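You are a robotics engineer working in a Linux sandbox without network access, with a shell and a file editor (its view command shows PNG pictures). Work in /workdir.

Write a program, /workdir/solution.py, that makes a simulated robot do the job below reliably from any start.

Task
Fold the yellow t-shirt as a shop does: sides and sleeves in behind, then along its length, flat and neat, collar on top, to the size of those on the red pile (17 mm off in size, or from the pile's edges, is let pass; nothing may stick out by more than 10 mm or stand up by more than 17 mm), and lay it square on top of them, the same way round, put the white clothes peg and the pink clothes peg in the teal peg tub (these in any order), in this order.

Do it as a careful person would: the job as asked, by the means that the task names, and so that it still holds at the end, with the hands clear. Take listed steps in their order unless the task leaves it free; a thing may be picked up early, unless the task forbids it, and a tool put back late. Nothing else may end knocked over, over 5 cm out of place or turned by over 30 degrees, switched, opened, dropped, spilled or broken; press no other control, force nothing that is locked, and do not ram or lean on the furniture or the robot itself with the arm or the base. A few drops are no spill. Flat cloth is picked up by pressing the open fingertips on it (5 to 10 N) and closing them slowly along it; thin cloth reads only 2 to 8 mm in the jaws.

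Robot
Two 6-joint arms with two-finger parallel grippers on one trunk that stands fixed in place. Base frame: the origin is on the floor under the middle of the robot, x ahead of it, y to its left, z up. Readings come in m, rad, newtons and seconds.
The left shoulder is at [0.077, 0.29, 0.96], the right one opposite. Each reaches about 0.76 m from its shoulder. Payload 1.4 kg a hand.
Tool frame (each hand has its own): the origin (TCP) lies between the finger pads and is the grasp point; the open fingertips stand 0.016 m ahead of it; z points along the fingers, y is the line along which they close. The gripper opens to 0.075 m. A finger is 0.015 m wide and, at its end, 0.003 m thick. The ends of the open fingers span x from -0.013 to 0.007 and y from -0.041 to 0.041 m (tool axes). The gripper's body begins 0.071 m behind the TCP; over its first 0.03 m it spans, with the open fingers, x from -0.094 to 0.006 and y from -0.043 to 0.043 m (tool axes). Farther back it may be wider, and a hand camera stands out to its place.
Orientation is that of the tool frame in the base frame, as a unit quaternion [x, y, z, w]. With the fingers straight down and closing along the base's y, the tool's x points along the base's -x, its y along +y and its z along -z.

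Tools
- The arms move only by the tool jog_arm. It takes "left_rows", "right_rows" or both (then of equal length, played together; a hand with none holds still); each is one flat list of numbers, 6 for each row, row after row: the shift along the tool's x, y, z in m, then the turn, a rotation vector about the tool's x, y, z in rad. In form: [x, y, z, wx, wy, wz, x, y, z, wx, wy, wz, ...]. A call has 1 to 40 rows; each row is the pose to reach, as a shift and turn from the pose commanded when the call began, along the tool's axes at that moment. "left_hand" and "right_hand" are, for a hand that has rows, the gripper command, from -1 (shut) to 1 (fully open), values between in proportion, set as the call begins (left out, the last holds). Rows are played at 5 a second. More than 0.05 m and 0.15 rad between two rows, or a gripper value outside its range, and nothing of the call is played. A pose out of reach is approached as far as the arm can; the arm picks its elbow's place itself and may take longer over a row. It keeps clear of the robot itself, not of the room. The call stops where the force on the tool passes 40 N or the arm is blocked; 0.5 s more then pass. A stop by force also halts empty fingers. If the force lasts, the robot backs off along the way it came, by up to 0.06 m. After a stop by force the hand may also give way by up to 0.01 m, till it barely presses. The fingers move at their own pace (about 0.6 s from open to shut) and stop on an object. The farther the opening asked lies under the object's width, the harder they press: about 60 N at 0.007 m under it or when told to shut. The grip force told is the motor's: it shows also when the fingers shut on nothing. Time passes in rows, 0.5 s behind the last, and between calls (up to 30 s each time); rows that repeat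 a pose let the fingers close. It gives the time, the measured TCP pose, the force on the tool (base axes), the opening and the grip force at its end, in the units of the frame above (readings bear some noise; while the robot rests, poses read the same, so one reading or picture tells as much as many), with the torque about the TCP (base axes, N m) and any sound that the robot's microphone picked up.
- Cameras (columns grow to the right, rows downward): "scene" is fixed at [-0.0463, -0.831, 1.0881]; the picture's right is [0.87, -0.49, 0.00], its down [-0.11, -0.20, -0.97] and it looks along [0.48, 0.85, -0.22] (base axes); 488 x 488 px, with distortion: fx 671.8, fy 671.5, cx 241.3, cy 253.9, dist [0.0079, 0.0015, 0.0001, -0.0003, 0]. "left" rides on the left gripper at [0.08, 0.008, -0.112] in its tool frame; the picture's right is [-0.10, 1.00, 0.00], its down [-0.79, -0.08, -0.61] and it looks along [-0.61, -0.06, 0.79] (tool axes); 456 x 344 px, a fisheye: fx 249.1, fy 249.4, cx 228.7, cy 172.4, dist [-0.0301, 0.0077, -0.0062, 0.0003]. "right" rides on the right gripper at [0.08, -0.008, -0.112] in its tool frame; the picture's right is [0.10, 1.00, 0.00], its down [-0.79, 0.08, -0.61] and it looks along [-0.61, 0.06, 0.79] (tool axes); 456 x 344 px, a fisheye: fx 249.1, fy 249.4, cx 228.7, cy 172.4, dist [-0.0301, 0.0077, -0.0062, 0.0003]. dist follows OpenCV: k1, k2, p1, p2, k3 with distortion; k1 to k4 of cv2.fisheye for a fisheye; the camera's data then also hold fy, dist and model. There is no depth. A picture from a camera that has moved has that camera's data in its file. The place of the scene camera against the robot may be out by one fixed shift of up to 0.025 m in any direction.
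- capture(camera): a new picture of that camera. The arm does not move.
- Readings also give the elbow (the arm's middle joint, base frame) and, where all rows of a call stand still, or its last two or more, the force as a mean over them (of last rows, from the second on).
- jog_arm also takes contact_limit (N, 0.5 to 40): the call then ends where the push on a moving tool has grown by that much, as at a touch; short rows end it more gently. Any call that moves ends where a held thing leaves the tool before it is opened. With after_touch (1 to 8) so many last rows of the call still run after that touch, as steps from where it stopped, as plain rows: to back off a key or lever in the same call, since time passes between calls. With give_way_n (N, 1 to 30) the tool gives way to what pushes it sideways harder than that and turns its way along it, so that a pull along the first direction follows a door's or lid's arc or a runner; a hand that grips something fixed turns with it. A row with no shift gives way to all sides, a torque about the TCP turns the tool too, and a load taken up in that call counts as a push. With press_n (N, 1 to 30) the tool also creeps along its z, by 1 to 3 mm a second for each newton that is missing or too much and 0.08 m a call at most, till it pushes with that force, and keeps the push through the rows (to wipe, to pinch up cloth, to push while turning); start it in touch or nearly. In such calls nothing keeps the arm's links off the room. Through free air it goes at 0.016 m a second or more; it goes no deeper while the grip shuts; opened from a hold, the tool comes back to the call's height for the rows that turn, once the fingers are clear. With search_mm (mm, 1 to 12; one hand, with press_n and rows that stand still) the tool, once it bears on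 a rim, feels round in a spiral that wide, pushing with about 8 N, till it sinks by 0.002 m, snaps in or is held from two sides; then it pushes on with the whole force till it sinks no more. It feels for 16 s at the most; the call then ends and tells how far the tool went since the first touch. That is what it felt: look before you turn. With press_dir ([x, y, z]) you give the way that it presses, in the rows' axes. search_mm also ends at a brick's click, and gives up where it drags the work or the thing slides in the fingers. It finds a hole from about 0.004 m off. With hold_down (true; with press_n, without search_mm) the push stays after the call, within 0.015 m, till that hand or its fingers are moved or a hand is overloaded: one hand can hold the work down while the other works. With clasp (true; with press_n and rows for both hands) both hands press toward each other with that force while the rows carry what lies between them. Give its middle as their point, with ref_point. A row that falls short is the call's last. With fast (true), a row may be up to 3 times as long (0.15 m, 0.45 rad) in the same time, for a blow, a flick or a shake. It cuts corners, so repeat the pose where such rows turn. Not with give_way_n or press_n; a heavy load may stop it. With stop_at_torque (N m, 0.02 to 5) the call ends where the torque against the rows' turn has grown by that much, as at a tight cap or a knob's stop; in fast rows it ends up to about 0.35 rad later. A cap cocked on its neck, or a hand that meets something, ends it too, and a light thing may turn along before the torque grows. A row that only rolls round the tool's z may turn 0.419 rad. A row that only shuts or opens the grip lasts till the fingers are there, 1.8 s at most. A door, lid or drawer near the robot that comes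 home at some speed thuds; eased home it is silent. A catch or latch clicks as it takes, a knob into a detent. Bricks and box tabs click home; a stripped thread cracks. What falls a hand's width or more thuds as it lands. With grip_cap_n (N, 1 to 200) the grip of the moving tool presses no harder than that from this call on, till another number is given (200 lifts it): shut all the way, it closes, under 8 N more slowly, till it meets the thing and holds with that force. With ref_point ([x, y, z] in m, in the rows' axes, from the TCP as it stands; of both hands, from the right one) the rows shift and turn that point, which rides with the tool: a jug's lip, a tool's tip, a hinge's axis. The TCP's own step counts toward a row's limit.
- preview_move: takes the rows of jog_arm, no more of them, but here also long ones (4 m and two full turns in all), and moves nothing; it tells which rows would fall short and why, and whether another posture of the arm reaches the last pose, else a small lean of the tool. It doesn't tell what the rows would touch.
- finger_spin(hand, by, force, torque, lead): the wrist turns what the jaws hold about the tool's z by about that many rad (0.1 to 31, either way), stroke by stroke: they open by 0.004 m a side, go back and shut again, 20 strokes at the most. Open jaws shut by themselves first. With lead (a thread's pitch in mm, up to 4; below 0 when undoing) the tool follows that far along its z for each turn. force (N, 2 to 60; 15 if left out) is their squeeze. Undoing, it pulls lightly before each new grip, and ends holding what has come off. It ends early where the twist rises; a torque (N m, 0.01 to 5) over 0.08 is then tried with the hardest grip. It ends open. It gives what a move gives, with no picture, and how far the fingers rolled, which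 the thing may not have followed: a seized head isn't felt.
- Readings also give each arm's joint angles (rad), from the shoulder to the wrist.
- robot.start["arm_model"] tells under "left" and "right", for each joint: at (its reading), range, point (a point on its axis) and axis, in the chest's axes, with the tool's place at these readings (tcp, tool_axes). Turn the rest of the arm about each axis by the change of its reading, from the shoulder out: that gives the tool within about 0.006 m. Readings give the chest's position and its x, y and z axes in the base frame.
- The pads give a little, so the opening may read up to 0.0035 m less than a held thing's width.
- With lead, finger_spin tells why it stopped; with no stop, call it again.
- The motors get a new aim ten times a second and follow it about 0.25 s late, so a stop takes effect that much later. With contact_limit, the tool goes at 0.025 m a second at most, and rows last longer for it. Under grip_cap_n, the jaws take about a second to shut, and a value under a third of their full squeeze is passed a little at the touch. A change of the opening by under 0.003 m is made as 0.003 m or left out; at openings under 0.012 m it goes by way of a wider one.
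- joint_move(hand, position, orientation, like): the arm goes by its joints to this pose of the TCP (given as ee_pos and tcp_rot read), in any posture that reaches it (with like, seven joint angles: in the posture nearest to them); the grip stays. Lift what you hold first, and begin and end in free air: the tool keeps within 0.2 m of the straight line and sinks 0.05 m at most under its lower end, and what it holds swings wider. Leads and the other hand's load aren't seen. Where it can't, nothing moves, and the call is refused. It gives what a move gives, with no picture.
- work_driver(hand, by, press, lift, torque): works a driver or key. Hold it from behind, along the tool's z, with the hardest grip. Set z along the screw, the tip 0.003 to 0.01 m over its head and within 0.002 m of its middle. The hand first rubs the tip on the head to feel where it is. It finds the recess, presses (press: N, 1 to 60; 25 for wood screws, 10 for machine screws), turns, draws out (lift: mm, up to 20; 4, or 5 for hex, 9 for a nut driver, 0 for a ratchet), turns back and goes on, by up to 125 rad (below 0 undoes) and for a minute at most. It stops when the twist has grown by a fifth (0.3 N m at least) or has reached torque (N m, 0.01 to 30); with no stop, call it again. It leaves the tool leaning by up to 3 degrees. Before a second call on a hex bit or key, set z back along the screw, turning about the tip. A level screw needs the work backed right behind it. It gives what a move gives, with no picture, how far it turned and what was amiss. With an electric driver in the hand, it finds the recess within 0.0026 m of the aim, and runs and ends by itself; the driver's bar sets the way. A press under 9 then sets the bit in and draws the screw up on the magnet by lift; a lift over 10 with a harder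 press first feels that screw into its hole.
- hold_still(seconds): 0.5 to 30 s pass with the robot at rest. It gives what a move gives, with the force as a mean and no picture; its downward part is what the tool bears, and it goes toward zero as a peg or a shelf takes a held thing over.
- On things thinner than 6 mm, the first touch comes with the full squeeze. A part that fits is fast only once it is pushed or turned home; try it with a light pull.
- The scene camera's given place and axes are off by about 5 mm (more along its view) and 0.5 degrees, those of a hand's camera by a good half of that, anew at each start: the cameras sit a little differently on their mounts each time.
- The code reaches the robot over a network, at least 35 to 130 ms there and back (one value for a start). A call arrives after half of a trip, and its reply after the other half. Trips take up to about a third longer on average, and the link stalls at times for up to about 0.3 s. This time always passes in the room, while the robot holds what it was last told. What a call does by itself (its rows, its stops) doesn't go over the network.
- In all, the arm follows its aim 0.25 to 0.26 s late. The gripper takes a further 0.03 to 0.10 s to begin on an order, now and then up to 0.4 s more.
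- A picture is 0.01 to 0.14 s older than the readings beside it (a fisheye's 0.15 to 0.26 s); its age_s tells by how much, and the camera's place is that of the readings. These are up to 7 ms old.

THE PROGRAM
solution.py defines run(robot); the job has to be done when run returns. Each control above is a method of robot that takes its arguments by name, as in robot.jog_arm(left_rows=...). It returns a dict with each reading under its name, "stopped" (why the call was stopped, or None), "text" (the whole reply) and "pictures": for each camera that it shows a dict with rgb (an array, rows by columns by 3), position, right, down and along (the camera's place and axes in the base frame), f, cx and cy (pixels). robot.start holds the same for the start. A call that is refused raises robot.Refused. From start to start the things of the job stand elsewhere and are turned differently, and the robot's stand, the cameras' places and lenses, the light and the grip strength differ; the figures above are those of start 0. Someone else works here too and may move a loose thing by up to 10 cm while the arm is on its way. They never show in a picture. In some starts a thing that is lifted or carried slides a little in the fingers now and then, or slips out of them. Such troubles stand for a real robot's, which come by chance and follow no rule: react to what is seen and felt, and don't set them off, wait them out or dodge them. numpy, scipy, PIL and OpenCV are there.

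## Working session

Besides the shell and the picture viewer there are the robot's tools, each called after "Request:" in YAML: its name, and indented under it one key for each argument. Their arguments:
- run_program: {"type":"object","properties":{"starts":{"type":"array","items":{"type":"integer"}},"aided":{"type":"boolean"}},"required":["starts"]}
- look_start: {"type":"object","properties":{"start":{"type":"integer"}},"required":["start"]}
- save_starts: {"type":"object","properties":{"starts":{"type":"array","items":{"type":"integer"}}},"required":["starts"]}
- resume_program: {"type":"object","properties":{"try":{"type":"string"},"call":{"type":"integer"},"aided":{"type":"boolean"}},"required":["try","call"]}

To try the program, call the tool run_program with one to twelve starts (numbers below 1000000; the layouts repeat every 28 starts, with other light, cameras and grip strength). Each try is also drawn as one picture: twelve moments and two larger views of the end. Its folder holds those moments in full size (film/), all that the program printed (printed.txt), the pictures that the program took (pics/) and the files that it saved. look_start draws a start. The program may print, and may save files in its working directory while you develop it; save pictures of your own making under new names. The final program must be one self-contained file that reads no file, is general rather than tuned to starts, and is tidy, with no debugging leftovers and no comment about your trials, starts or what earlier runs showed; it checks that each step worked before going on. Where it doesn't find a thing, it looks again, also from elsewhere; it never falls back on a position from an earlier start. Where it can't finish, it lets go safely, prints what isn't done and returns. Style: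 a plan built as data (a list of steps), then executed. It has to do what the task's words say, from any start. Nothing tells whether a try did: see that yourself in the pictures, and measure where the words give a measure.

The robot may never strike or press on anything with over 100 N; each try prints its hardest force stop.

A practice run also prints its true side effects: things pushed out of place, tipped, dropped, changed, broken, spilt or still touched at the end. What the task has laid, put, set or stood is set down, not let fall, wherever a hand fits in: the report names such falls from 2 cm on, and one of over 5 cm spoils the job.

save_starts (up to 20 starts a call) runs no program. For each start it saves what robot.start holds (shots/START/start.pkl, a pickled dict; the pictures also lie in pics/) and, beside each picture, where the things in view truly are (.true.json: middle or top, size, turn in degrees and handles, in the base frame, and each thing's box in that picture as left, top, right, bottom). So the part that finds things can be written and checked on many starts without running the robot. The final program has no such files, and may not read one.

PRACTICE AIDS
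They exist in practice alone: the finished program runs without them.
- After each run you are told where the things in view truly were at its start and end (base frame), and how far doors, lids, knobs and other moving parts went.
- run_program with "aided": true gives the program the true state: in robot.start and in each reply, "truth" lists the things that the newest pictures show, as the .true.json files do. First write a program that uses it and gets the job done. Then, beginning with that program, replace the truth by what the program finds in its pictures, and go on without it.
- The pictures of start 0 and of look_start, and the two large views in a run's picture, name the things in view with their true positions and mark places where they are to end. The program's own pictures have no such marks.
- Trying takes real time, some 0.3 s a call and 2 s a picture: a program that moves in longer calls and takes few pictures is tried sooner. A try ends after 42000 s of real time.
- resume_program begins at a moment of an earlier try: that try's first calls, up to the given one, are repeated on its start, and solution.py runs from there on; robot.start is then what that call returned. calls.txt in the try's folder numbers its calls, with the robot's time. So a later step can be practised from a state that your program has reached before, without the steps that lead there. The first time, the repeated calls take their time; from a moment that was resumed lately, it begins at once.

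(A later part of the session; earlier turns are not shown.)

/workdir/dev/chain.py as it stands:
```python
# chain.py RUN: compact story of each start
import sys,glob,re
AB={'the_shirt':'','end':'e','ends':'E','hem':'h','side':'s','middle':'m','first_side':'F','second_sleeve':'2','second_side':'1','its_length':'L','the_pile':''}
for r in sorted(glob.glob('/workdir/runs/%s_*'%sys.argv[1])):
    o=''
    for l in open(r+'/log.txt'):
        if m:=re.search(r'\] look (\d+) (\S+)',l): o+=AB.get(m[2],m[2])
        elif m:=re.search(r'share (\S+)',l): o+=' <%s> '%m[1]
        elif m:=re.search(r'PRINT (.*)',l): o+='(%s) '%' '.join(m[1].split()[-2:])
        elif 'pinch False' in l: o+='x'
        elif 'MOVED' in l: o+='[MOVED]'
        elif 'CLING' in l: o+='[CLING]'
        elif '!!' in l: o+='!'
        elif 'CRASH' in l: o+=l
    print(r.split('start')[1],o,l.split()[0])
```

```bash
cd /workdir && cat src/h_*.py src/i_*.py
```

```text
# ---------------------------------------------------------------- taking hold and letting go

HOLDS_CLOTH = 0.0008
PINCH = Grasp(0.036, 7.0, HOLDS_CLOTH, 0.018, scoop=0.018, berth=0.028)
WIDE_PINCH = Grasp(0.052, 7.0, 0.0014, 0.028, scoop=0.026, berth=0.024)


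def worry(margin, scale=0.02):
    """A cost that is 1 with no margin left and fades as the margin grows."""
    return np.logaddexp(0, -margin / scale)**2 / np.log(2)**2


def station(place, height, closing, twist, lean=0.0, tilt=0.8):
    return (*place, height, closing, twist, lean, tilt)


def ways_through(stations, step):
    """Ways through stations (x, y, height, closing, twist, lean, tilt); all hands pass their n-th station together."""
    stations = {arm: np.array(rows, float) for arm, rows in stations.items()}
    lengths = np.max([norm(np.diff(rows * [1, 1, 1, 0.06, 0, 0.08, 0], axis=0)) for rows in stations.values()], 0)
    along = np.r_[0, np.cumsum((lengths + 1e-6) / step)]
    marks = np.linspace(0, along[-1], int(np.ceil(along[-1])) + 1)
    ways = {}
    for arm, rows in stations.items():
        x, y, height, closing, twist, lean, tilt = (np.interp(marks, along, column) for column in rows.T)
        ways[arm] = Way(np.c_[x, y, TABLE + height], closing, twist, lean, tilt)
    return ways


class Hands:
    """Pinches, carries and lets go."""

    def __init__(self, rig, scene):
        self.rig, self.scene = rig, scene

    def plan(self, options, grasp=PINCH, but=None):
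        """The course for the first of these sets of ways that the arms can follow, or None."""
        self.rig.rest(*self.rig.arms)
        for ways in options:
            course = Course(ways, self.scene.blocks(but), grasp)
            if course.sound and (but or self.clears_pegs(course)) and self.rig.allows(course.tracks):
                return course
        return None

    def clears_pegs(self, course):
        spread = 0.0 if course.grasp.slide else course.grasp.opening / 2
        return all(min(peg.gap(way.places).min(), peg.gap(way.places[TOUCH_ROW]) - spread) > 0.012
                   for name, peg in self.scene.things.items() if name in PEGS for way in course.ways)

    def take(self, course):
        """Sets the open fingertips down, presses and shuts them; True if each hand then holds enough."""
        rig, arms, grasp = self.rig, course.arms, course.grasp
        self.scene.shirt_views = []
        slide = np.linspace(TOUCH_ROW, OPEN_ROW, 1 + round(grasp.slide / 0.008))
        descent = np.r_[TRANSIT_ROWS + 1:OPEN_ROW, TOUCH_ROW, slide]
        pushes = grasp.force * np.r_[np.zeros(len(HOVER_HEIGHTS)), 0.4, np.ones(len(slide))]
        press = 0.0 if grasp.slide else grasp.force
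        if (rig.play(course.part(np.r_[:TRANSIT_ROWS + 1]), dict.fromkeys(arms, grasp.opening))
                and rig.play(course.part(descent), push=pushes)
                and rig.play(course.part([OPEN_ROW + 0.5]), dict.fromkeys(arms, grasp.opening / 2), press)
                and rig.play(course.part([HOLD_ROW] * 2), dict.fromkeys(arms, 0.0), press)
                and min(arm.width for arm in arms) >= grasp.least):
            for arm in arms:
                arm.holding = True
            return True
        self.let_go(arms, grasp.opening, grasp.slide)
        return False

    def advance(self, course, row):
        """Plays the course forward or backward to this row; False if the robot broke off."""
        rows = np.linspace(course.row, row, abs(row - course.row) + 1).round().astype(int)
        arrived = len(rows) == 1 or self.rig.play(course.part(rows[1:]))
        off = sum(norm(track - arm.read) for arm, track in course.part(rows).items())
        course.row = row if arrived else rows[off.argmin()]
        return arrived

    def follow(self, course, row=-1):
        """Goes on along the course as long as all hands hold; True if they still do at this row."""
        for _ in range(3):
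            arrived = self.advance(course, row % course.length)
            if min(arm.width for arm in course.arms) < HOLDS_CLOTH:
                break
            if arrived:
                return True
        return False

    def set_down(self, course):
        """Takes whatever is still held to the end of the course, and lets go there."""
        any(self.advance(course, course.length - 1) for _ in range(3))
        self.let_go(course.arms, course.grasp.release, course.grasp.slide, [way.pointing[-1] for way in course.ways])

    def let_go(self, arms, opening, slide=0.0, pointings=(-UP, -UP)):
        """Opens the fingers and draws them out: level by `slide`, along themselves, up and apart.

        Fingers that lean against their wanted `pointings` lie over the cloth; they leave forward and so turn it out.
        """
        ways = {}
        for arm, wanted in zip(arms, pointings):
            arm.holding, (p, tool) = False, arm.aimed_pose()
            out = unit(UP - wanted) if tool[:2, 2] @ wanted[:2] < -0.1 else -tool[:, 2]
            level = p - np.outer(np.r_[0, 0, 0.015:slide:0.015], unit(tool[:, 2] * [1, 1, 0]))
            away = level[-1] + np.outer([0.006, 0.02, 0.04, 0.05, 0.05], out) * (0.4 if slide else 1.0)
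            away += np.c_[np.zeros(5), np.multiply([0, 0, 0, 0.02, 0.06], arm.sign * (len(arms) - 1)),
                          [0, 0.002, 0.015, 0.05, 0.07]]
            ways[arm] = Way.like(np.r_[level, away], tool, np.r_[[0.001] * len(level), 0.002, 0.003, 0.005, 0.01, 0.015])
        self.rig.play(Course(ways, self.scene.blocks(*PEGS)).tracks, dict.fromkeys(arms, opening))
        for arm in arms:
            if not arm.in_step:
                self.rig.recover(arm)
        self.rig.grip(dict.fromkeys(arms, 0.0), 2)
        for arm in [arm for arm in arms if arm.width > HOLDS_CLOTH]:
            self.shake_off(arm)

    def shake_off(self, arm):
        """Shakes the open fingers, ever higher up, till neither their width nor the camera tells of cloth on them."""
        self.rig.rest(arm.partner)
        place = arm.aimed_pose()[0][:2]
        for height in (0.15, 0.22, 0.3, 0.3, 0.3):
            place = arm.within_reach(place, height + 0.15)
            q = np.clip(arm.joints_for(above(place, height), tool_frame(arm.bearing(place), 0.5)), JOINT_LOW, JOINT_HIGH)
            self.rig.swing({arm: q}, {arm: JAW_OPEN})
            self.rig.play({arm: q + np.outer([1, 1, -1, -1] * 3 + [0], (0.0, 0.06, 0.0, 0.0, 0.12, 0.15))})
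            view = self.rig.view_from(arm, np.maximum(q - (0, 0, 0, 1.0, 0, 0), JOINT_LOW))
            if arm.width < HOLDS_CLOTH and Colours(view.image()).shirt[AT_FINGERTIPS].mean() < 0.03:
                return
        raise Trouble("the shirt clings to the fingers")


# ---------------------------------------------------------------- seeing the shirt

FLANKS = {side: SLOPES[side] + SLEEVES[side] + SIDES[side] for side in (1, -1)}
CORNERS = {side: SIDES[side] + HEMS[side] for side in (1, -1)}
RIGHT_ANGLE = Line([(-0.15, 0.0), (0.0, 0.0), (0.0, 0.15)])
OPEN_SHOULDER = COLLAR + SLOPES[-1]
OPEN_HALF = COLLAR + FLANKS[-1] + HEMS[-1]
WHOLE_SHIRT = BODY + SLEEVES[1] + SLEEVES[-1]
PINCH_DEPTH, HEM_DEPTH = 0.027, 0.033


class Grip:
    """Where the inner finger stands on the cloth, the direction in which the outer one closes, and its leeway."""

    def __init__(self, place, closing, twist):
        self.place, self.closing, self.twist = place, closing, twist

    def suited_to(self, arm):
        """The grip crossing the rim as obliquely as this arm needs to reach it."""
        swivel = min(np.linspace(-0.9, 0.9, 13), key=lambda turn: abs(turn) - 40 * min(
            arm.spare_pinch(self.place, self.closing + turn, self.twist) + 0.01, 0))
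        inward = PINCH_DEPTH * heading(self.closing)
        return Grip(self.place + (np.cos(swivel) - 1) * inward + np.sin(swivel) / 2 * left_of(inward),
                    self.closing + swivel, self.twist)


class Sight:
    """The shirt from above: its outline, where the print on its chest shows, and what is `seen` at all."""

    def __init__(self, outline, colours, seen):
        self.outline, self.seen = outline, seen
        inside = ndimage.binary_erosion(outline.mask, iterations=4)
        self.print = outline.grid.all_places()[ndimage.binary_opening(colours.print & inside)]
        near = seen & (ndimage.distance_transform_edt(outline.mask == 0) * outline.grid.cell < 0.05)
        self.pegs = {name: outline.grid.all_places()[ndimage.binary_opening(colours.things[name] & near)] for name in PEGS}

    def face_up(self, frame):
        return (norm(self.print - frame(0.0, 0.283)) < 0.08).sum() * self.outline.grid.cell**2 > 1.5e-4

    def pose(self):
        """The frame in which the flat shirt explains most of the outline."""
        patterns = (BODY, *FLANKS.values(), CORNERS[1] + CORNERS[-1])
        frames = [frame for pattern in patterns for frame in self.outline.find(pattern, 5)]
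        return max(frames, key=lambda frame: self.shows(WHOLE_SHIRT, frame))

    def shows(self, pattern, frame):
        return self.outline.agreement(pattern, frame, 0.008)

    def edge_grip(self, index, twist, depth=PINCH_DEPTH):
        """A grip across the rim at one of its points."""
        points = self.outline.points
        along = points[(index + 7) % len(points)] - points[index - 7]
        inward = left_of(unit(along))
        return Grip(points[index] + depth * inward, angle_of(inward), twist)

    def grip_near(self, place, twist):
        return self.edge_grip(norm(self.outline.points - place).argmin(), twist)

    def hem_grip(self, frame, side):
        """A grip at this corner of the hem; None if the rim has no corner thereabouts."""
        points = frame.local(self.outline.points) * [side, 1]
        off = norm(points - (HALF_BODY, 0.0))
        index = np.where(off < 0.16, points @ (0.7, -1.0), -np.inf).argmax()
        return self.edge_grip(index, 0.8) if off[index] < 0.12 else None

    def open_side(self):
        """The frames that go with the hem's corner and with the shoulder on the side x < 0; None unless both show."""
        yokes = [self.outline.refine(OPEN_SHOULDER, frame, 0.008)
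                 for pattern in (OPEN_SHOULDER + SLEEVES[-1], OPEN_HALF) for frame in self.outline.find(pattern, 5)]
        yoke = max(yokes, key=lambda frame: self.shows(OPEN_SHOULDER, frame) + 2 * self.shows(WHOLE_SHIRT, frame))
        for hem in self.outline.find(CORNERS[-1], 16):
            if (min(self.shows(CORNERS[-1], hem), self.shows(OPEN_SHOULDER, yoke)) > 0.72
                    and abs(wrap(hem.turn - yoke.turn)) < 0.6 and norm(hem(-0.11, 0.25) - yoke(-0.11, 0.25)) < 0.05):
                return hem, yoke
        return None

    def line_grips(self, frames, lines):
        """Grips at the hem and at the shoulder of the open side, so far from the shirt's middle."""
        for frame, line, sign, depth in zip(frames, lines, (1, -1), (HEM_DEPTH, PINCH_DEPTH)):
            points = frame.local(self.outline.points)
            edge = (sign * points[abs(points[:, 0] + line) < 0.003, 1]).min()
            yield Grip(frame(-line, sign * (edge + depth)), frame.turn + sign * np.pi / 2, 0.3)

    def is_hem_corner(self, place):
        return any(self.shows(RIGHT_ANGLE, frame) > 0.88 and norm(frame.origin - place) < 0.06
                   for frame in self.outline.find(RIGHT_ANGLE))

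    def shows_shoulder(self, frame, side):
        return norm(self.outline.points - frame(side * 0.13, 0.398)).min() < 0.035

    def grip_far_from(self, place):
        return self.edge_grip(norm(self.outline.points - place).argmax(), 0.7, 0.03)


class Eyes:
    """Looks for the shirt where it is expected, and farther afield till all of it is seen; views serve till a grasp."""

    def __init__(self, rig, scene):
        self.rig, self.scene = rig, scene

    def sight(self, views, centre, height):
        grid = Grid(centre, 0.45, 0.0015)
        image, seen = top_view(views, grid, height)
        colours, on_table = Colours(image), self.scene.on_table(grid.all_places())
        mask = ndimage.binary_opening((colours.shirt | colours.print) & seen & on_table, iterations=2)
        return Sight(Outline(mask, grid), colours, seen) if mask.sum() * grid.cell**2 > 0.004 else None

    def look(self, height=0.005):
        centre, views = self.scene.shirt.mean(0), self.scene.shirt_views
        places = np.vstack([centre + (self.scene.shirt[k::1 + k] - centre) * share
                            for k, share in enumerate((1.0, 0.75, 0.5, 0.25))])
        for turn in range(5):
            size = norm(places - places.mean(0)).max()
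            if turn or not views:
                views += self.rig.look_at(self.rig.by_distance(places.mean(0))[0], places, 1 + min(int(size / 0.11), 3))
            sight = self.sight(views, centre, height)
            if sight is None:
                places = self.scene.spots(0.07, [0.0]).origin
                continue
            outline, grid = sight.outline, sight.outline.grid
            whole = np.r_[outline.points, grid.all_places()[::10, ::10][outline.mask[::10, ::10] > 0]]
            cut = whole[~grid.sample(ndimage.binary_erosion(sight.seen, iterations=5), whole)]
            if not len(cut):
                self.scene.shirt = outline.widened(0.03)[::10]
                return sight
            places, centre = disc(cut[len(cut) // 2], 0.1), outline.centre
        raise Trouble("the yellow shirt is not to be seen")
```

```bash
cd /workdir && cat src/l_*.py src/y_*.py
```

```text
# ---------------------------------------------------------------- onto the pile

WEDGE = Grasp(0.072, 1.5, 0.004, 0.05, slide=0.078)
WEDGE_HEIGHT, WEDGE_LEAN, WEDGE_INSET, HAULED_INSET = 0.036, 1.35, (-0.028, 0.052), (-0.02, 0.04)
TRAIL, TRAIL_LENGTH, TWIST_GAIN, RELEASE_DRAG = -0.8, 0.2, 6.0, (0.004, 0.0)
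BOARDING, BOARDING_LENGTH, BOARDING_LIFT = np.array([-0.093, 0.1, 0.5]), 0.24, ((0.05, 0.1), (0.0, 0.04))
LEGS, HAUL_STEP = (0.085, 0.04, 0.015, 0.0), 0.015
SQUARE = np.array([(-0.5, -0.5), (0.5, -0.5), (0.5, 0.5), (-0.5, 0.5)])
FREE_CORNER = Line([(-0.094, 0.04), (-0.094, -0.113), (0.0, -0.113)])
FREE_RIM = FREE_CORNER + Line([(0.094, 0.04), (0.094, 0.089), *np.subtract(HALF_COLLAR + mirrored(HALF_COLLAR), (0.0, 0.324)),
                               (-0.094, 0.089), (-0.094, 0.04)])


def held_at(place, hold, turn):
    """The frame with this turn whose point `hold` lies at this place."""
    return Frame(Frame(place, turn)(-hold), turn)


class Haul:
    """The way on which the packet, held at `hold` and trailing behind it like a cart, comes to lie square on the pile.

    It boards the pile corner over corner, for an edge that met the pile broadside would push it. The fingers point
    `entry` to the left of the packet's width, and at first by `twist` more.
    """

    def __init__(self, scene, arm, frame, hold, entry, twist=0.0):
        self.scene, self.arm, self.hold, self.entry, self.twist = scene, arm, hold, entry, twist
        self.start = Frame(frame(hold), frame.turn)
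        self.distance = norm(scene.pile(hold) - frame(hold)) + 0.001
        limits = np.array([1.5, 0.6, 0.6] + [1.35] * 5)
        tries = [least_squares(self.faults, [self.distance * (1 + swerve / 2), 0, 0, swerve, 0, 0, 0, 0], x_scale=[0.1, 0.3, 0.3] + [1] * 5,
                               bounds=(np.r_[0, -limits[1:]], limits), max_nfev=40) for swerve in (0.0, 1.0)]
        best = min(tries, key=lambda result: result.cost)
        self.cost, self.length, (self.places, self.turns, self.pointings) = best.cost, best.x[0], self.trace(best.x)

    def trace(self, controls):
        """From its length, the hand's twists and the steering: the hold's places, the packet's turns, the hand's turns."""
        shares = np.linspace(0, 1, 25)
        steps = controls[0] * np.diff(shares, prepend=0)
        twists = np.interp(shares, (0, 0.2, 0.5, 0.75, 1), (self.twist, *controls[[1, 1, 2]], controls[2] / 3))
        twists = self.twist + (twists - self.twist) * min(self.distance / 0.04, 1)
        steering = np.interp(shares, np.linspace(0, 1, 5), controls[3:])
        turns = self.start.turn + np.cumsum(steps * (np.sin(steering) / TRAIL_LENGTH + TWIST_GAIN * twists))
        places = self.start.origin + np.cumsum((steps * heading(turns + TRAIL + steering)).T, 0)
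        return places, turns, turns + self.entry + twists

    def faults(self, controls):
        pile, block = self.scene.pile, self.scene.things["pile"]
        places, turns, pointings = self.trace(controls)
        corners = np.array([Frame(places, turns)(corner - self.hold) for corner in SQUARE * FOLDED])
        room = self.scene.room(corners.reshape(-1, 2), "pile").reshape(4, -1)
        early = np.minimum(block.gap(corners) - 0.01, 0).min(0) * np.clip(block.gap(places) / 0.03, 0, 1)
        poses = np.c_[pile.local(places), wrap(turns - pile.turn)]
        boarding = [np.interp(controls[0] - BOARDING_LENGTH, np.linspace(0, controls[0], len(poses)), v) for v in poses.T]
        return np.r_[(corners[:, -1] - pile(SQUARE * FOLDED - RELEASE_DRAG)).ravel() / 0.006,
                     (boarding - BOARDING) / [0.025, 0.025, 0.08] * (self.distance > 0.2), early / 0.02,
                     controls / [0.3, 0.25, 0.2, 1.3, 1.2, 1.1, 1.0, 0.9], np.diff(controls[3:]) / 1.5,
                     np.maximum(self.arm.distance(places - 0.18 * heading(pointings).T) - 0.56, 0) / 0.015,
                     np.minimum(room - np.minimum(room[:, :1], 0.01), 0).min(0) / 0.03]

    def ways(self, short=0.0, lift=0.0):
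        """The way of the hand, now up by `lift`, till `short` before its end. Held high, the packet drags less on the pile."""
        along = np.r_[0, np.cumsum(norm(np.diff(self.places, axis=0)))]
        gaps = np.minimum.accumulate(self.scene.things["pile"].gap(self.places))
        heights = np.interp(gaps, (0.05, 0.11), (1, 0)) * (PILE_HEIGHT + np.interp(along[-1] - along, *BOARDING_LIFT))
        heights = np.r_[lift, np.minimum(heights, lift + along)[1:]]
        count = max((along <= along[-1] - short + 1e-6).sum(), 2)
        self.expected = held_at(self.places[count - 1], self.hold, self.turns[count - 1])
        return ways_through({self.arm: [station(place, WEDGE_HEIGHT + height, pointing, 0.1, WEDGE_LEAN, 0.1) for
                                        place, height, pointing in zip(self.places[:count], heights, self.pointings)]}, HAUL_STEP)


class Stacker:
    """Takes the right corner of the fold between level fingers and draws the packet over the table and onto the pile."""

    def __init__(self, rig, scene, hands, eyes, folder):
        self.rig, self.scene, self.hands, self.eyes, self.folder = rig, scene, hands, eyes, folder

    def watch(self, arm, hold, expected, lifted):
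        """Where the held packet lies. While it is `lifted`, the free corner of its fold tells no more than its turn."""
        place = expected(hold)
        views = self.rig.look_at(arm.partner, expected(FREE_RIM.widened(0.02)[::5]), 1)
        sight = self.eyes.sight(views, expected.origin, PILE_HEIGHT + 0.009)
        if sight is None:
            return expected
        fits = [sight.outline.refine(FREE_CORNER, held_at(place, hold, expected.turn + by), 0.04, 0.008) for by in (0, -0.25, 0.25)]
        frame = max(fits, key=lambda fit: sight.shows(FREE_CORNER, fit) - 5 * norm(fit(hold) - place))
        hold = (self.folder.packet.size + FOLDED) / 2 * SQUARE[1] + HAULED_INSET
        if sight.shows(FREE_CORNER, frame) < 0.3 or norm(frame(hold) - place) > 0.07:
            return held_at(place, hold, expected.turn)
        if lifted:
            return held_at(place, hold, expected.turn + 0.6 * np.clip(frame.turn - 0.05 - expected.turn, -0.35, 0.35))
        frame = sight.outline.refine(FREE_RIM, frame, 0.02, 0.018)
        return held_at(place, hold + np.clip(frame.local(place) - hold, -0.012, 0.012), frame.turn - 0.04)

    def draw(self, arm, frame):
        """Goes in ever shorter legs, each planned anew from where the packet is seen to be."""
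        entry = wrap(angle_of(arm.aimed_pose()[1][:, 2]) - frame.turn)
        for short in LEGS:
            place, tool = arm.aimed_pose()
            hold = frame.local(place[:2])
            haul = Haul(self.scene, arm, frame, hold, entry, wrap(angle_of(tool[:, 2]) - entry - frame.turn))
            if short and haul.length < short + 0.004:
                continue
            course = Course(haul.ways(short, place[2] - TABLE - WEDGE_HEIGHT), self.scene.blocks())
            if course.fault > 12 or not self.hands.follow(course):
                raise Trouble("the folded shirt could not be drawn onto the pile")
            if short:
                frame = self.watch(arm, hold, haul.expected, short > 0.03)
                entry -= np.clip(frame.turn - haul.expected.turn, -0.2, 0.2) * (short > 0.03)

    def stack(self):
        self.scene.find_pile()
        packet = self.folder.measure(self.folder.packet.frame, 0.0)
        rim = packet.frame.local(packet.outline.points)
        hold = np.minimum(packet.size * SQUARE[1], rim[(rim @ SQUARE[1]).argmax()] + 0.004) + WEDGE_INSET
        hauls = [Haul(self.scene, arm, packet.frame, hold, ALONG + askew)
                 for askew in (0.15, -0.1, -0.35) for arm in self.rig.arms]
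        hauls.sort(key=lambda haul: haul.cost - 4 * haul.entry + 3 * haul.arm.sign)
        course = self.folder.take((haul.ways() for haul in hauls), WEDGE)
        arm = course.arms[0]
        try:
            self.draw(arm, packet.frame)
        finally:
            self.hands.let_go([arm], WEDGE.release, WEDGE.slide)


class Inspector:
    """Measures the folded shirt on the pile."""

    def __init__(self, rig, scene, folder):
        self.rig, self.scene, self.folder = rig, scene, folder

    def stoops(self):
        """Tracks that bring a hand's camera down to look level over the pile, each with its arm and its ease."""
        for arm, facing, side in itertools.product(self.rig.arms, np.arange(-2.4, 2.4, 0.1), (-1, 1)):
            tool = tool_frame(facing, 1.1, side * ALONG)
            place = self.scene.pile.origin - 0.31 * heading(facing - 0.44 * side) - (tool @ arm.mount[0])[:2]
            track = np.array([arm.joints_for(above(place, height), tool) for height in (0.16, 0.12, 0.08, 0.045, 0.027)])
            balls = bodies(arm.base, track + arm.error[:6])[3]
            gap = min((block.gap(balls) - BALLS)[:, :10].min() for block in self.scene.blocks() + TRUNK)
            ease = min(gap / 0.03, (track - JOINT_LOW).min() / 0.1, (JOINT_HIGH - track).min() / 0.1)
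            if ease > 1 and self.scene.on_table(place):
                yield arm, track, min(ease, 2) - abs(track[-1, 4])

    def thickness(self):
        """How high the packet stands above the pile; 0 where no camera can get down beside it."""
        if not (stoops := list(self.stoops())):
            return 0.0
        arm, track, _ = max(stoops, key=lambda stoop: stoop[2])
        self.rig.rest(*self.rig.arms)
        self.rig.swing({arm: track[0]}, {arm: 0.0}, floor=0.16)
        self.rig.play({arm: track}, settle=2)
        view, centre = self.rig.snap(arm), self.scene.pile.origin
        if not self.rig.play({arm: track[::-1]}):
            self.rig.recover(arm)
        heights = np.arange(0, 0.08, 0.0005)
        places = centre + np.outer(np.arange(-0.15, 0.15, 0.001), left_of(unit(centre - view.position[:2])))
        at = view.pixels(np.array([on_plane(places, PILE_HEIGHT + height) for height in heights])).astype(np.float32)
        colours = Colours(cv2.remap(view.image() * view.clear()[..., None], at, None, cv2.INTER_CUBIC).clip(0))
        patches = ndimage.label(ndimage.binary_opening(colours.shirt | colours.print, iterations=3))[0]
        return heights[(patches == 1 + np.bincount(patches.ravel())[1:].argmax()).any(1)].max() + 0.0025

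    def pile_shift(self):
        """How far red cloth shows outside the box that the pile filled before the packet came."""
        shift = 0.0
        for view in self.scene.shirt_views:
            things = Colours(view.image()).things
            red = np.argwhere(ndimage.binary_opening(things["pile"] & ~things["pink peg"] & view.clear(), iterations=2))
            if len(red):
                gaps = np.min([self.scene.things["pile"].gap(view.ground(red[:, ::-1], height))
                               for height in np.linspace(0, PILE_HEIGHT, 5)], 0)
                shift = max(shift, np.percentile(np.r_[0, gaps[gaps < 0.05]], 99))
        return shift

    def flaws(self, packet):
        """What may be amiss, each with the share that it takes of what is let pass."""
        pile = self.scene.pile
        rim = pile.local(packet.outline.points)
        yield "is not of the pile's size", abs([packet.size, packet.bounds] - FOLDED).max() / OFF_SIZE
        yield "lies off the pile's edges", abs([rim.max(0), -rim.min(0)] - FOLDED / 2).max() / OFF_SIZE
        yield "lies askew", abs(wrap(packet.frame.turn - pile.turn)) * norm(FOLDED / 2) / OFF_SIZE
        yield "has pushed the pile askew", self.pile_shift() / OFF_SIZE
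        yield "has a part that sticks out", (packet.bulge - 0.0015) / STICKING_OUT
        yield "has a part that stands up", (self.thickness() - FLAT_PACKET) / STANDING_UP

    def inspect(self):
        for flaw, share in self.flaws(self.folder.measure(self.scene.pile, PILE_HEIGHT)):
            if share > self.folder.leeway():
                raise Trouble(f"the folded shirt {flaw}")
        self.scene.things["pile"].top += FLAT_PACKET + STANDING_UP


# ---------------------------------------------------------------- the plan

MOST_FRESH_STARTS, MOST_MISSES = 30, 2


class Step:
    """One step of the plan. If it fails, the plan goes on from the step named `otherwise`, or ends."""

    def __init__(self, name, action, *arguments, otherwise=None):
        self.name, self.action, self.arguments, self.otherwise = name, action, arguments, otherwise


def make_plan(rig):
    scene = Scene(rig)
    hands, eyes = Hands(rig, scene), Eyes(rig, scene)
    pegs = Pegs(rig, scene, hands)
    spreader = Spreader(rig, scene, hands, eyes, pegs)
    folder = Folder(rig, scene, hands, eyes, spreader)
    stacker, inspector = Stacker(rig, scene, hands, eyes, folder), Inspector(rig, scene, folder)
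    find, spread = "find the things", "spread the shirt"
    return [Step(find, scene.explore, otherwise=find),
            Step("move the pegs out of the way", pegs.clear_away, *PEGS, otherwise=spread),
            Step(spread, spreader.spread, otherwise=spread),
            Step("fold in the first side", folder.fold_first_side, otherwise=spread),
            Step("fold in the second side", folder.fold_second_side, otherwise=spread),
            Step("fold in the second sleeve", folder.fold_second_sleeve, otherwise=spread),
            Step("fold it along its length", folder.fold_length, otherwise=spread),
            Step("lay it on the pile", stacker.stack, otherwise=spread),
            Step("see that it lies neat on the pile", inspector.inspect, otherwise=spread),
            *(Step(f"put the {peg} in the tub", pegs.put_in_tub, peg) for peg in PEGS)]


def execute(plan, rig):
    """Does the steps in their order; gives those that are not done."""
    names, index, fresh_starts, misses = [step.name for step in plan], 0, 0, 0
    while index < len(plan):
        step = plan[index]
        try:
            step.action(*step.arguments)
            index, misses = index + 1, 0
        except (Trouble, ValueError, TypeError, IndexError) as trouble:
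            print(f"{step.name}: {trouble}")
            if isinstance(trouble, Miss) and misses < MOST_MISSES:
                misses += 1
            elif step.otherwise and fresh_starts < MOST_FRESH_STARTS and rig.time < PATIENCE:
                index, fresh_starts, misses = names.index(step.otherwise), fresh_starts + 1, 0
            else:
                break
    return names[index:]


def run(robot):
    rig = Rig(robot)
    left_undone = execute(make_plan(rig), rig)
    for arm in rig.arms:
        rig.rest(arm)
    print("Not done: " + ", ".join(left_undone) if left_undone else "Done.")
```

```bash
cd /workdir && cat src/f_*.py src/g_*.py
```

```text
# ---------------------------------------------------------------- outlines and patterns

class Line:
    """Evenly spaced points along a line, with the normals to its right."""

    def __init__(self, corners, step=0.004):
        corners = np.asarray(corners, float)
        along = np.r_[0, np.cumsum(norm(np.diff(corners, axis=0)))]
        marks = np.linspace(0, along[-1], max(int(along[-1] / step), 1) + 1)
        knots = np.array([np.interp(marks, along, column) for column in corners.T]).T
        self.points, self.normals = (knots[1:] + knots[:-1]) / 2, unit(np.diff(knots, axis=0))[:, ::-1] * [1, -1]

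    def __add__(self, other):
        joined = copy.copy(self)
        joined.points, joined.normals = np.r_[self.points, other.points], np.r_[self.normals, other.normals]
        return joined

    def part(self, chosen, frame):
        """The chosen points, as they lie in this frame."""
        line = copy.copy(self)
        line.points, line.normals = frame.local(self.points[chosen]), self.normals[chosen] @ frame.axes.T
        return line

    def widened(self, by):
        return self.points + by * self.normals


class Frame:
    """Where a pattern lies on the table, or many such places at once."""

    def __init__(self, origin, turn):
        self.origin, self.turn = np.asarray(origin, float), turn
        self.across, self.up = self.axes = np.array([heading(turn).T, heading(turn + np.pi / 2).T])

    def __call__(self, *local):
        local = np.squeeze(local)
        return self.origin + local[..., :1] * self.across + local[..., 1:] * self.up

    def __getitem__(self, index):
        return Frame(self.origin[index], self.turn[index])

    def local(self, places):
        return (places - self.origin) @ self.axes.T


class Outline(Line):
    """The rim of the largest patch of a mask."""

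    def __init__(self, mask, grid):
        contours = cv2.findContours(mask.astype(np.uint8), cv2.RETR_EXTERNAL, cv2.CHAIN_APPROX_NONE)[0]
        contour = max(contours, key=cv2.contourArea)
        self.grid, self.area = grid, cv2.contourArea(contour) * grid.cell**2
        self.mask = cv2.drawContours(np.zeros(mask.shape, np.uint8), [contour], 0, 1, -1)
        rim = ndimage.gaussian_filter1d(grid.places(contour[:, 0]), 0.002 / grid.cell, axis=0, mode="wrap")
        super().__init__(np.r_[rim, rim[:1]], 0.002)
        self.normals = unit(ndimage.gaussian_filter1d(self.normals, 1.5, axis=0, mode="wrap"))
        self.points += self.normals * grid.cell / 2
        self.centre = centroid(self.points)
        self.tree = cKDTree(np.c_[self.points, 0.008 * self.normals])

    def misses(self, pattern, frame):
        """For each point of the placed pattern, how far off the rim is in place and direction, and its index."""
        return self.tree.query(np.c_[frame(pattern.points), 0.008 * pattern.normals @ frame.axes])

    def agreement(self, pattern, frame, tolerance=0.005):
        return np.exp(-0.5 * (self.misses(pattern, frame)[0] / tolerance)**2).mean()

    def refine(self, pattern, frame, reach=0.015, tolerance=0.004):
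        for scale in np.geomspace(reach, tolerance, 8):
            misses, nearest = self.misses(pattern, frame)
            points, normals = frame(pattern.points), pattern.normals @ frame.axes
            pivot = points.mean(0)
            rows = np.c_[normals, (left_of((points - pivot).T).T * normals).sum(1)]
            weighted = rows.T / (1 + (misses / scale)**2)**2
            step = np.linalg.solve(weighted @ rows + np.diag([0.3, 0.3, 0.003]),
                                   weighted @ ((self.points[nearest] - points) * normals).sum(1))
            frame = Frame(pivot + step[:2] + rot_z(step[2])[:2, :2] @ (frame.origin - pivot), frame.turn + step[2])
        return frame

    def find(self, pattern, count=8):
        """The frames in which the pattern fits best, best first."""
        points, normals, peaks = self.points[::2], self.normals[::2], []
        pivot = pattern.points.mean(0)
        for turn in np.arange(0, 2 * np.pi, 0.1):
            frame = Frame((0, 0), turn)
            i, j = np.nonzero(normals @ (pattern.normals @ frame.axes).T > 0.95)
            votes, xs, ys = np.histogram2d(*(points[i] - frame(pattern.points - pivot)[j] - self.centre).T,
                                           np.arange(-0.4, 0.4, 0.008))
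            votes = cv2.GaussianBlur(votes, (0, 0), 1)
            x, y = np.unravel_index(votes.argmax(), votes.shape)
            peaks.append((votes.max(), Frame(self.centre + [xs[x] + 0.004, ys[y] + 0.004] - frame(pivot), turn)))
        frames = [self.refine(pattern, frame) for _, frame in sorted(peaks, key=lambda peak: -peak[0])[:count]]
        return sorted(frames, key=lambda frame: -self.agreement(pattern, frame))


def mirrored(corners):
    return [(-x, y) for x, y in corners[::-1]]


def both_sides(corners):
    return {1: Line(corners), -1: Line(mirrored(corners))}


# The flat shirt: x runs across it and y up from the middle of its hem.
HALF_BODY, ARMPIT, NECK_PEAK = 0.159, 0.258, (0.051, 0.437)
SHOULDER_END, CUFF = (0.137, 0.394), [(0.195, 0.240), (0.240, 0.311)]
HALF_COLLAR = [(0.075, 0.421), (0.060, 0.427), NECK_PEAK, (0.036, 0.429), (0.02, 0.425), (0.0, 0.423)]
COLLAR = Line(HALF_COLLAR + mirrored(HALF_COLLAR))
SLOPES = both_sides([SHOULDER_END, HALF_COLLAR[0]])
SLEEVES = both_sides([(HALF_BODY, ARMPIT), *CUFF, (0.21, 0.343), (0.173, 0.373), SHOULDER_END])
SIDES = both_sides([(HALF_BODY, 0.0), (HALF_BODY, ARMPIT - 0.02)])
HEMS = both_sides([(0.0, 0.0), (HALF_BODY, 0.0)])
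YOKE = COLLAR + SLOPES[1] + SLOPES[-1]
BODY = YOKE + SIDES[1] + SIDES[-1] + HEMS[1] + HEMS[-1]


class Packet:
    """The rectangle that a folded shirt fills, from its outline and roughly its turn."""

    def __init__(self, outline, turn):
        for _ in range(4):
            askew = wrap(angle_of(outline.normals.T) - turn, np.pi / 2)
            straight = (abs(askew) < 0.25) & (Frame(outline.centre, turn).local(outline.points)[:, 1] < 0.07)
            turn += askew[straight].sum() / (straight.sum() + 1)
        frame = Frame(outline.centre, turn)
        x, y = frame.local(outline.points).T
        left, right = (np.median(x[(abs(y) < 0.06) & (side * x > 0)]) for side in (-1, 1))
        fold, top = np.median(y[(abs(x) < 0.05) & (y < 0)]), (y[x < 0].max() + y[x > 0].max()) / 2
        self.frame = Frame(frame((left + right) / 2, (fold + top) / 2), turn)
        self.size, self.outline = np.array([right - left, top - fold]), outline
        self.bounds, self.bulge = np.ptp([x, y], axis=1), max(left - x.min(), x.max() - right, fold - y.min())


# ---------------------------------------------------------------- the things on the table

PEGS = ("white peg", "pink peg")
SIZES = {"white peg": (0.07, 0.021, 0.016), "pink peg": (0.07, 0.021, 0.016), "tub": (0.11, 0.075, 0.04)}
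FOLDED, PILE_HEIGHT = np.array([0.189, 0.229]), 0.042


def long_axis(outline):
    m = cv2.moments(np.float32(outline) * 1000)
    return np.arctan2(2 * m["mu11"], m["mu20"] - m["mu02"]) / 2


def shared_outline(views, grid, height, colour):
    """The outline, at this height, of what has the colour in every view that sees it."""
    mask, seen = True, False
    for view in views:
        image, quality = rectify(view, grid, height)
        mask, seen = mask & (colour(Colours(image)) | (quality <= 0)), seen | (quality > 0)
    mask = ndimage.binary_opening(mask & seen, iterations=2)
    if mask.sum() * grid.cell**2 < 0.002:
        raise Trouble("a thing is not where it was seen before")
    return Outline(mask, grid)


class Scene:
    """Where the things lie, and where the table is free."""

    def __init__(self, rig):
        self.rig, self.survey = rig, Survey(rig)
        self.things = {}
        self.pile = self.shirt = None
        self.shirt_views = []

    def explore(self):
        self.survey = Survey(self.rig)
        self.survey.run()
        self.map_table()
        self.find_pile()
        for name in SIZES:
            self.locate(name)

    def map_table(self):
        """Finds the shirt, and beyond it where the table's other things begin."""
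        grid = Grid((0.45, 0.25), 0.75, 0.01)
        places = grid.all_places()[self.survey.margin(grid.all_places()) > 0.03]
        counts = np.zeros((len(places), 3))
        for view in self.survey.views:
            colours = Colours(view.image())
            masks = np.dstack([view.clear(), colours.table, colours.shirt]) & view.clear()[..., None]
            at = np.clip(view.pixels(on_plane(places, 0.0)), 0, [455, 343]).astype(int)
            counts += masks[at[:, 1], at[:, 0]]
        seen, bare, yellow = counts.T
        shirt = (yellow > 0.5 * seen) & (yellow > 3)
        if not shirt.any():
            raise Trouble("the yellow shirt is not in sight")
        table = Frame(np.median(places[shirt], axis=0), self.survey.table[0])
        self.shirt = disc(table.origin, 0.17)
        along = table.local(places)[:, 1]
        taken = np.sort(np.r_[along[(bare < 0.3 * seen) & (along > 0.3) & (places[:, 0] > 0.22)], [0.7] * 9])
        self.things["others"] = Block(table(0.0, taken[8] + 0.49), table.turn, (1.0, 0.5), TABLE + 0.3)
        for arm, columns in self.rig.outlooks.items():
            clear = (self.things["others"].gap(bodies(arm.base, columns[0])[3]) - BALLS).min(1) > 0.02
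            self.rig.outlooks[arm] = [column[clear] for column in columns]

    def find_pile(self):
        place = self.survey.places["pile"]
        for arm in self.rig.by_distance(place):
            views = self.rig.look_round(arm, disc(place, 0.17), 3)
            outline = shared_outline(views, Grid(place, 0.2, 0.001), 0.025, lambda colours: colours.things["pile"])
            collar = outline.find(COLLAR)[0]
            if outline.agreement(COLLAR, collar, 0.003) > 0.75:
                self.pile = Frame(Packet(outline, collar.turn).frame.origin, collar.turn)
                self.things["pile"] = Block(self.pile.origin, collar.turn, FOLDED / 2, TABLE + PILE_HEIGHT)
                return
        raise Trouble("the collar of the red pile is not to be seen")

    def sightings(self, name, place):
        for radius in (0.07, 0.3):
            for arm in self.rig.by_distance(place):
                for view in self.rig.look_round(arm, disc(place, radius), 3):
                    for outline in find_landmark(view, Colours(view.image()), name, 0.6):
                        if self.on_table(centroid(outline)) and self.things["pile"].gap(centroid(outline)) > 0.008:
                            yield outline

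    def locate(self, name):
        """Looks for a peg or the tub, first where it last was, till it is seen from close by."""
        for _ in range(4):
            last = self.survey.places[name]
            outline = next(self.sightings(name, last), None)
            if outline is None:
                break
            place = self.survey.places[name] = centroid(outline)
            if norm(place - last) < 0.03:
                size = np.array(SIZES[name])
                self.things[name] = Block(place, long_axis(outline), size[:2] / 2, TABLE + size[2])
                return self.things[name]
        raise Trouble(f"the {name} is not to be seen")

    def on_table(self, places):
        return (self.survey.margin(places) > -0.02) & (self.things["others"].gap(places) > -0.02)

    def level(self, places):
        """The height of what lies under all of these places, or None at the pile's edge."""
        gaps = self.things["pile"].gap(np.array(places))
        return 0.0 if gaps.min() > 0.012 else PILE_HEIGHT if gaps.max() < -0.012 else None

    def blocks(self, *but):
        return [block for name, block in self.things.items() if name not in but]

    def gap(self, places, *but):
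        return np.min([block.gap(places) for block in self.blocks(*but) + TRUNK[:1]], 0)

    def room(self, places, *but):
        """How far these places are from the table's edges, the robot and the things."""
        return np.minimum(self.survey.margin(places), self.gap(places, *but))

    def spots(self, step, turns):
        """Frames all over the table."""
        places = Grid((0.45, 0.1), 0.65, step).all_places().reshape(-1, 2)
        places = places[self.on_table(places)]
        return Frame(np.repeat(places, len(turns), 0), np.tile(turns, len(places)))
```

```bash
cd /workdir && cat dev/packs.py dev/long.py; python3 dev/packs.py 300 6 054 | tail -5; python3 dev/chain.py 054 | cut -c1-900
```

```text
# packs.py size cols RUNS: packets upright, on the table and on the pile, with measures
exec(open('/workdir/dev/off.py').read())
import re
sz=int(sys.argv[1]); ims=[]
def pic(L,turn,name,P=None):
    s=sight_at(L); p=Packet(s.outline,turn); f=P or p.frame; q=p.frame.local(s.outline.points)
    b=np.r_[-q[:,0].min(),q[:,0].max(),-q[:,1].min()]-p.size[[0,0,1]]/2
    u=np.linspace(-.145,.145,sz); pl=f(np.stack(np.meshgrid(u,-u),-1)); im=cv2.remap(s.im,s.g.pixels(pl).astype(np.float32),None,cv2.INTER_CUBIC); im*=170/np.percentile(im[...,0],80); im=im.clip(0,255).astype(np.uint8)
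    c=((FOLDED/2)/.29*sz).astype(int); cv2.rectangle(im,tuple(sz//2-c),tuple(sz//2+c),(255,255,255),1)
    h=1000*(L['truth']['yellow t-shirt']['top_z']-TABLE)-42*bool(P) if L['truth'] else 0
    cv2.putText(im,'%s h%d %dx%d'%(name,h,*(1000*np.ptp(q,axis=0))),(2,12),0,.45,(255,255,255),1); cv2.putText(im,'b %d %d %d  %dx%d'%(*(1000*b),*(1000*p.size)),(2,sz-4),0,.45,(255,255,255),1); ims.append(im)
for r in sorted(sum((glob.glob('/workdir/runs/%s_*'%x) for x in sys.argv[3:]),[])):
    t=open(r+'/log.txt').read(); LK=None
    for part in t.split('STEP fold it along')[1:]:
        part=part.split('STEP spread')[0]; m=re.search(r'\] look (\d+) its_length.*?packet \[.*?\] \[.*?\] (\S+)',part,re.S)
        if not m: continue
        try: LK=LK or looks(os.path.basename(r))
        except Exception: break
        N=[int(n) for n in re.findall(r'\] look (\d+) ',part)]; k=r.split('start')[1]; pic(LK[int(m[1])-1],float(m[2]),k)
        if ' seen ' in part and LK[N[-1]-1]['h']>.055: P=Frame(*[LK[n-1]['haul']['pile'] for n in N if 'haul' in LK[n-1]][-1]); pic(LK[N[-1]-1],P.turn,k+'P',P)
        else: ims.append(0*ims[0])
save('tmp',tile(ims,int(sys.argv[2])))
WALL = 3600; NEVER = True
212 eeEseEsF22L <1.08> (pile's edges) meeeeeeE(wall)  [3707|804|c494]
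213 eEeEseEssF22L <0.75> [MOVED](Done.)  [2817|635|c410]
214 eEeEeEseExeeEexEexEeEseEe(wall)  [3647|826|c484]
215 eEhsF22L <1.03> (stands up) meEeEss(lies twisted) eEhsF22L <0.97> (pile's edges) (wall)  [4234|1019|c599]
216 xeExssF22L <1.04> (pile's edges) meEeEeEeEe(wall)  [3615|841|c487]
217 eeEhsF22L <0.73> (shirt DEV) meEeEeeEe(wall)  [3645|770|c469]
218 eEhs(of reach) s(of reach) s(of reach) eeEs(of reach) s(of reach) s(of reach) eeEhs[MOVED]s(of reach) ss(lies twisted) e(wall)  [3657|916|c512]
219 eEeEeEeEeEhssF22L <1.03> (stands up) m(wall)  [3654|818|c474]
220 xeEeEeEhsF22L <0.98> (pile's edges) meEsF22L <0.56> (Done.)  [3930|963|c593]
226 exEeEeEeEeEssF22L <2.53> (pile's size) me(wall)  [3646|819|c502]
229 eEseEeEeEhexEeEeEsF22(of reach) exE(wall)  [3674|859|c501]
239 eeeExehmeEseEss(of reach) s(of reach) sx(the shirt) F(lies twisted) eeE(wall)  [3671|788|c478]
```

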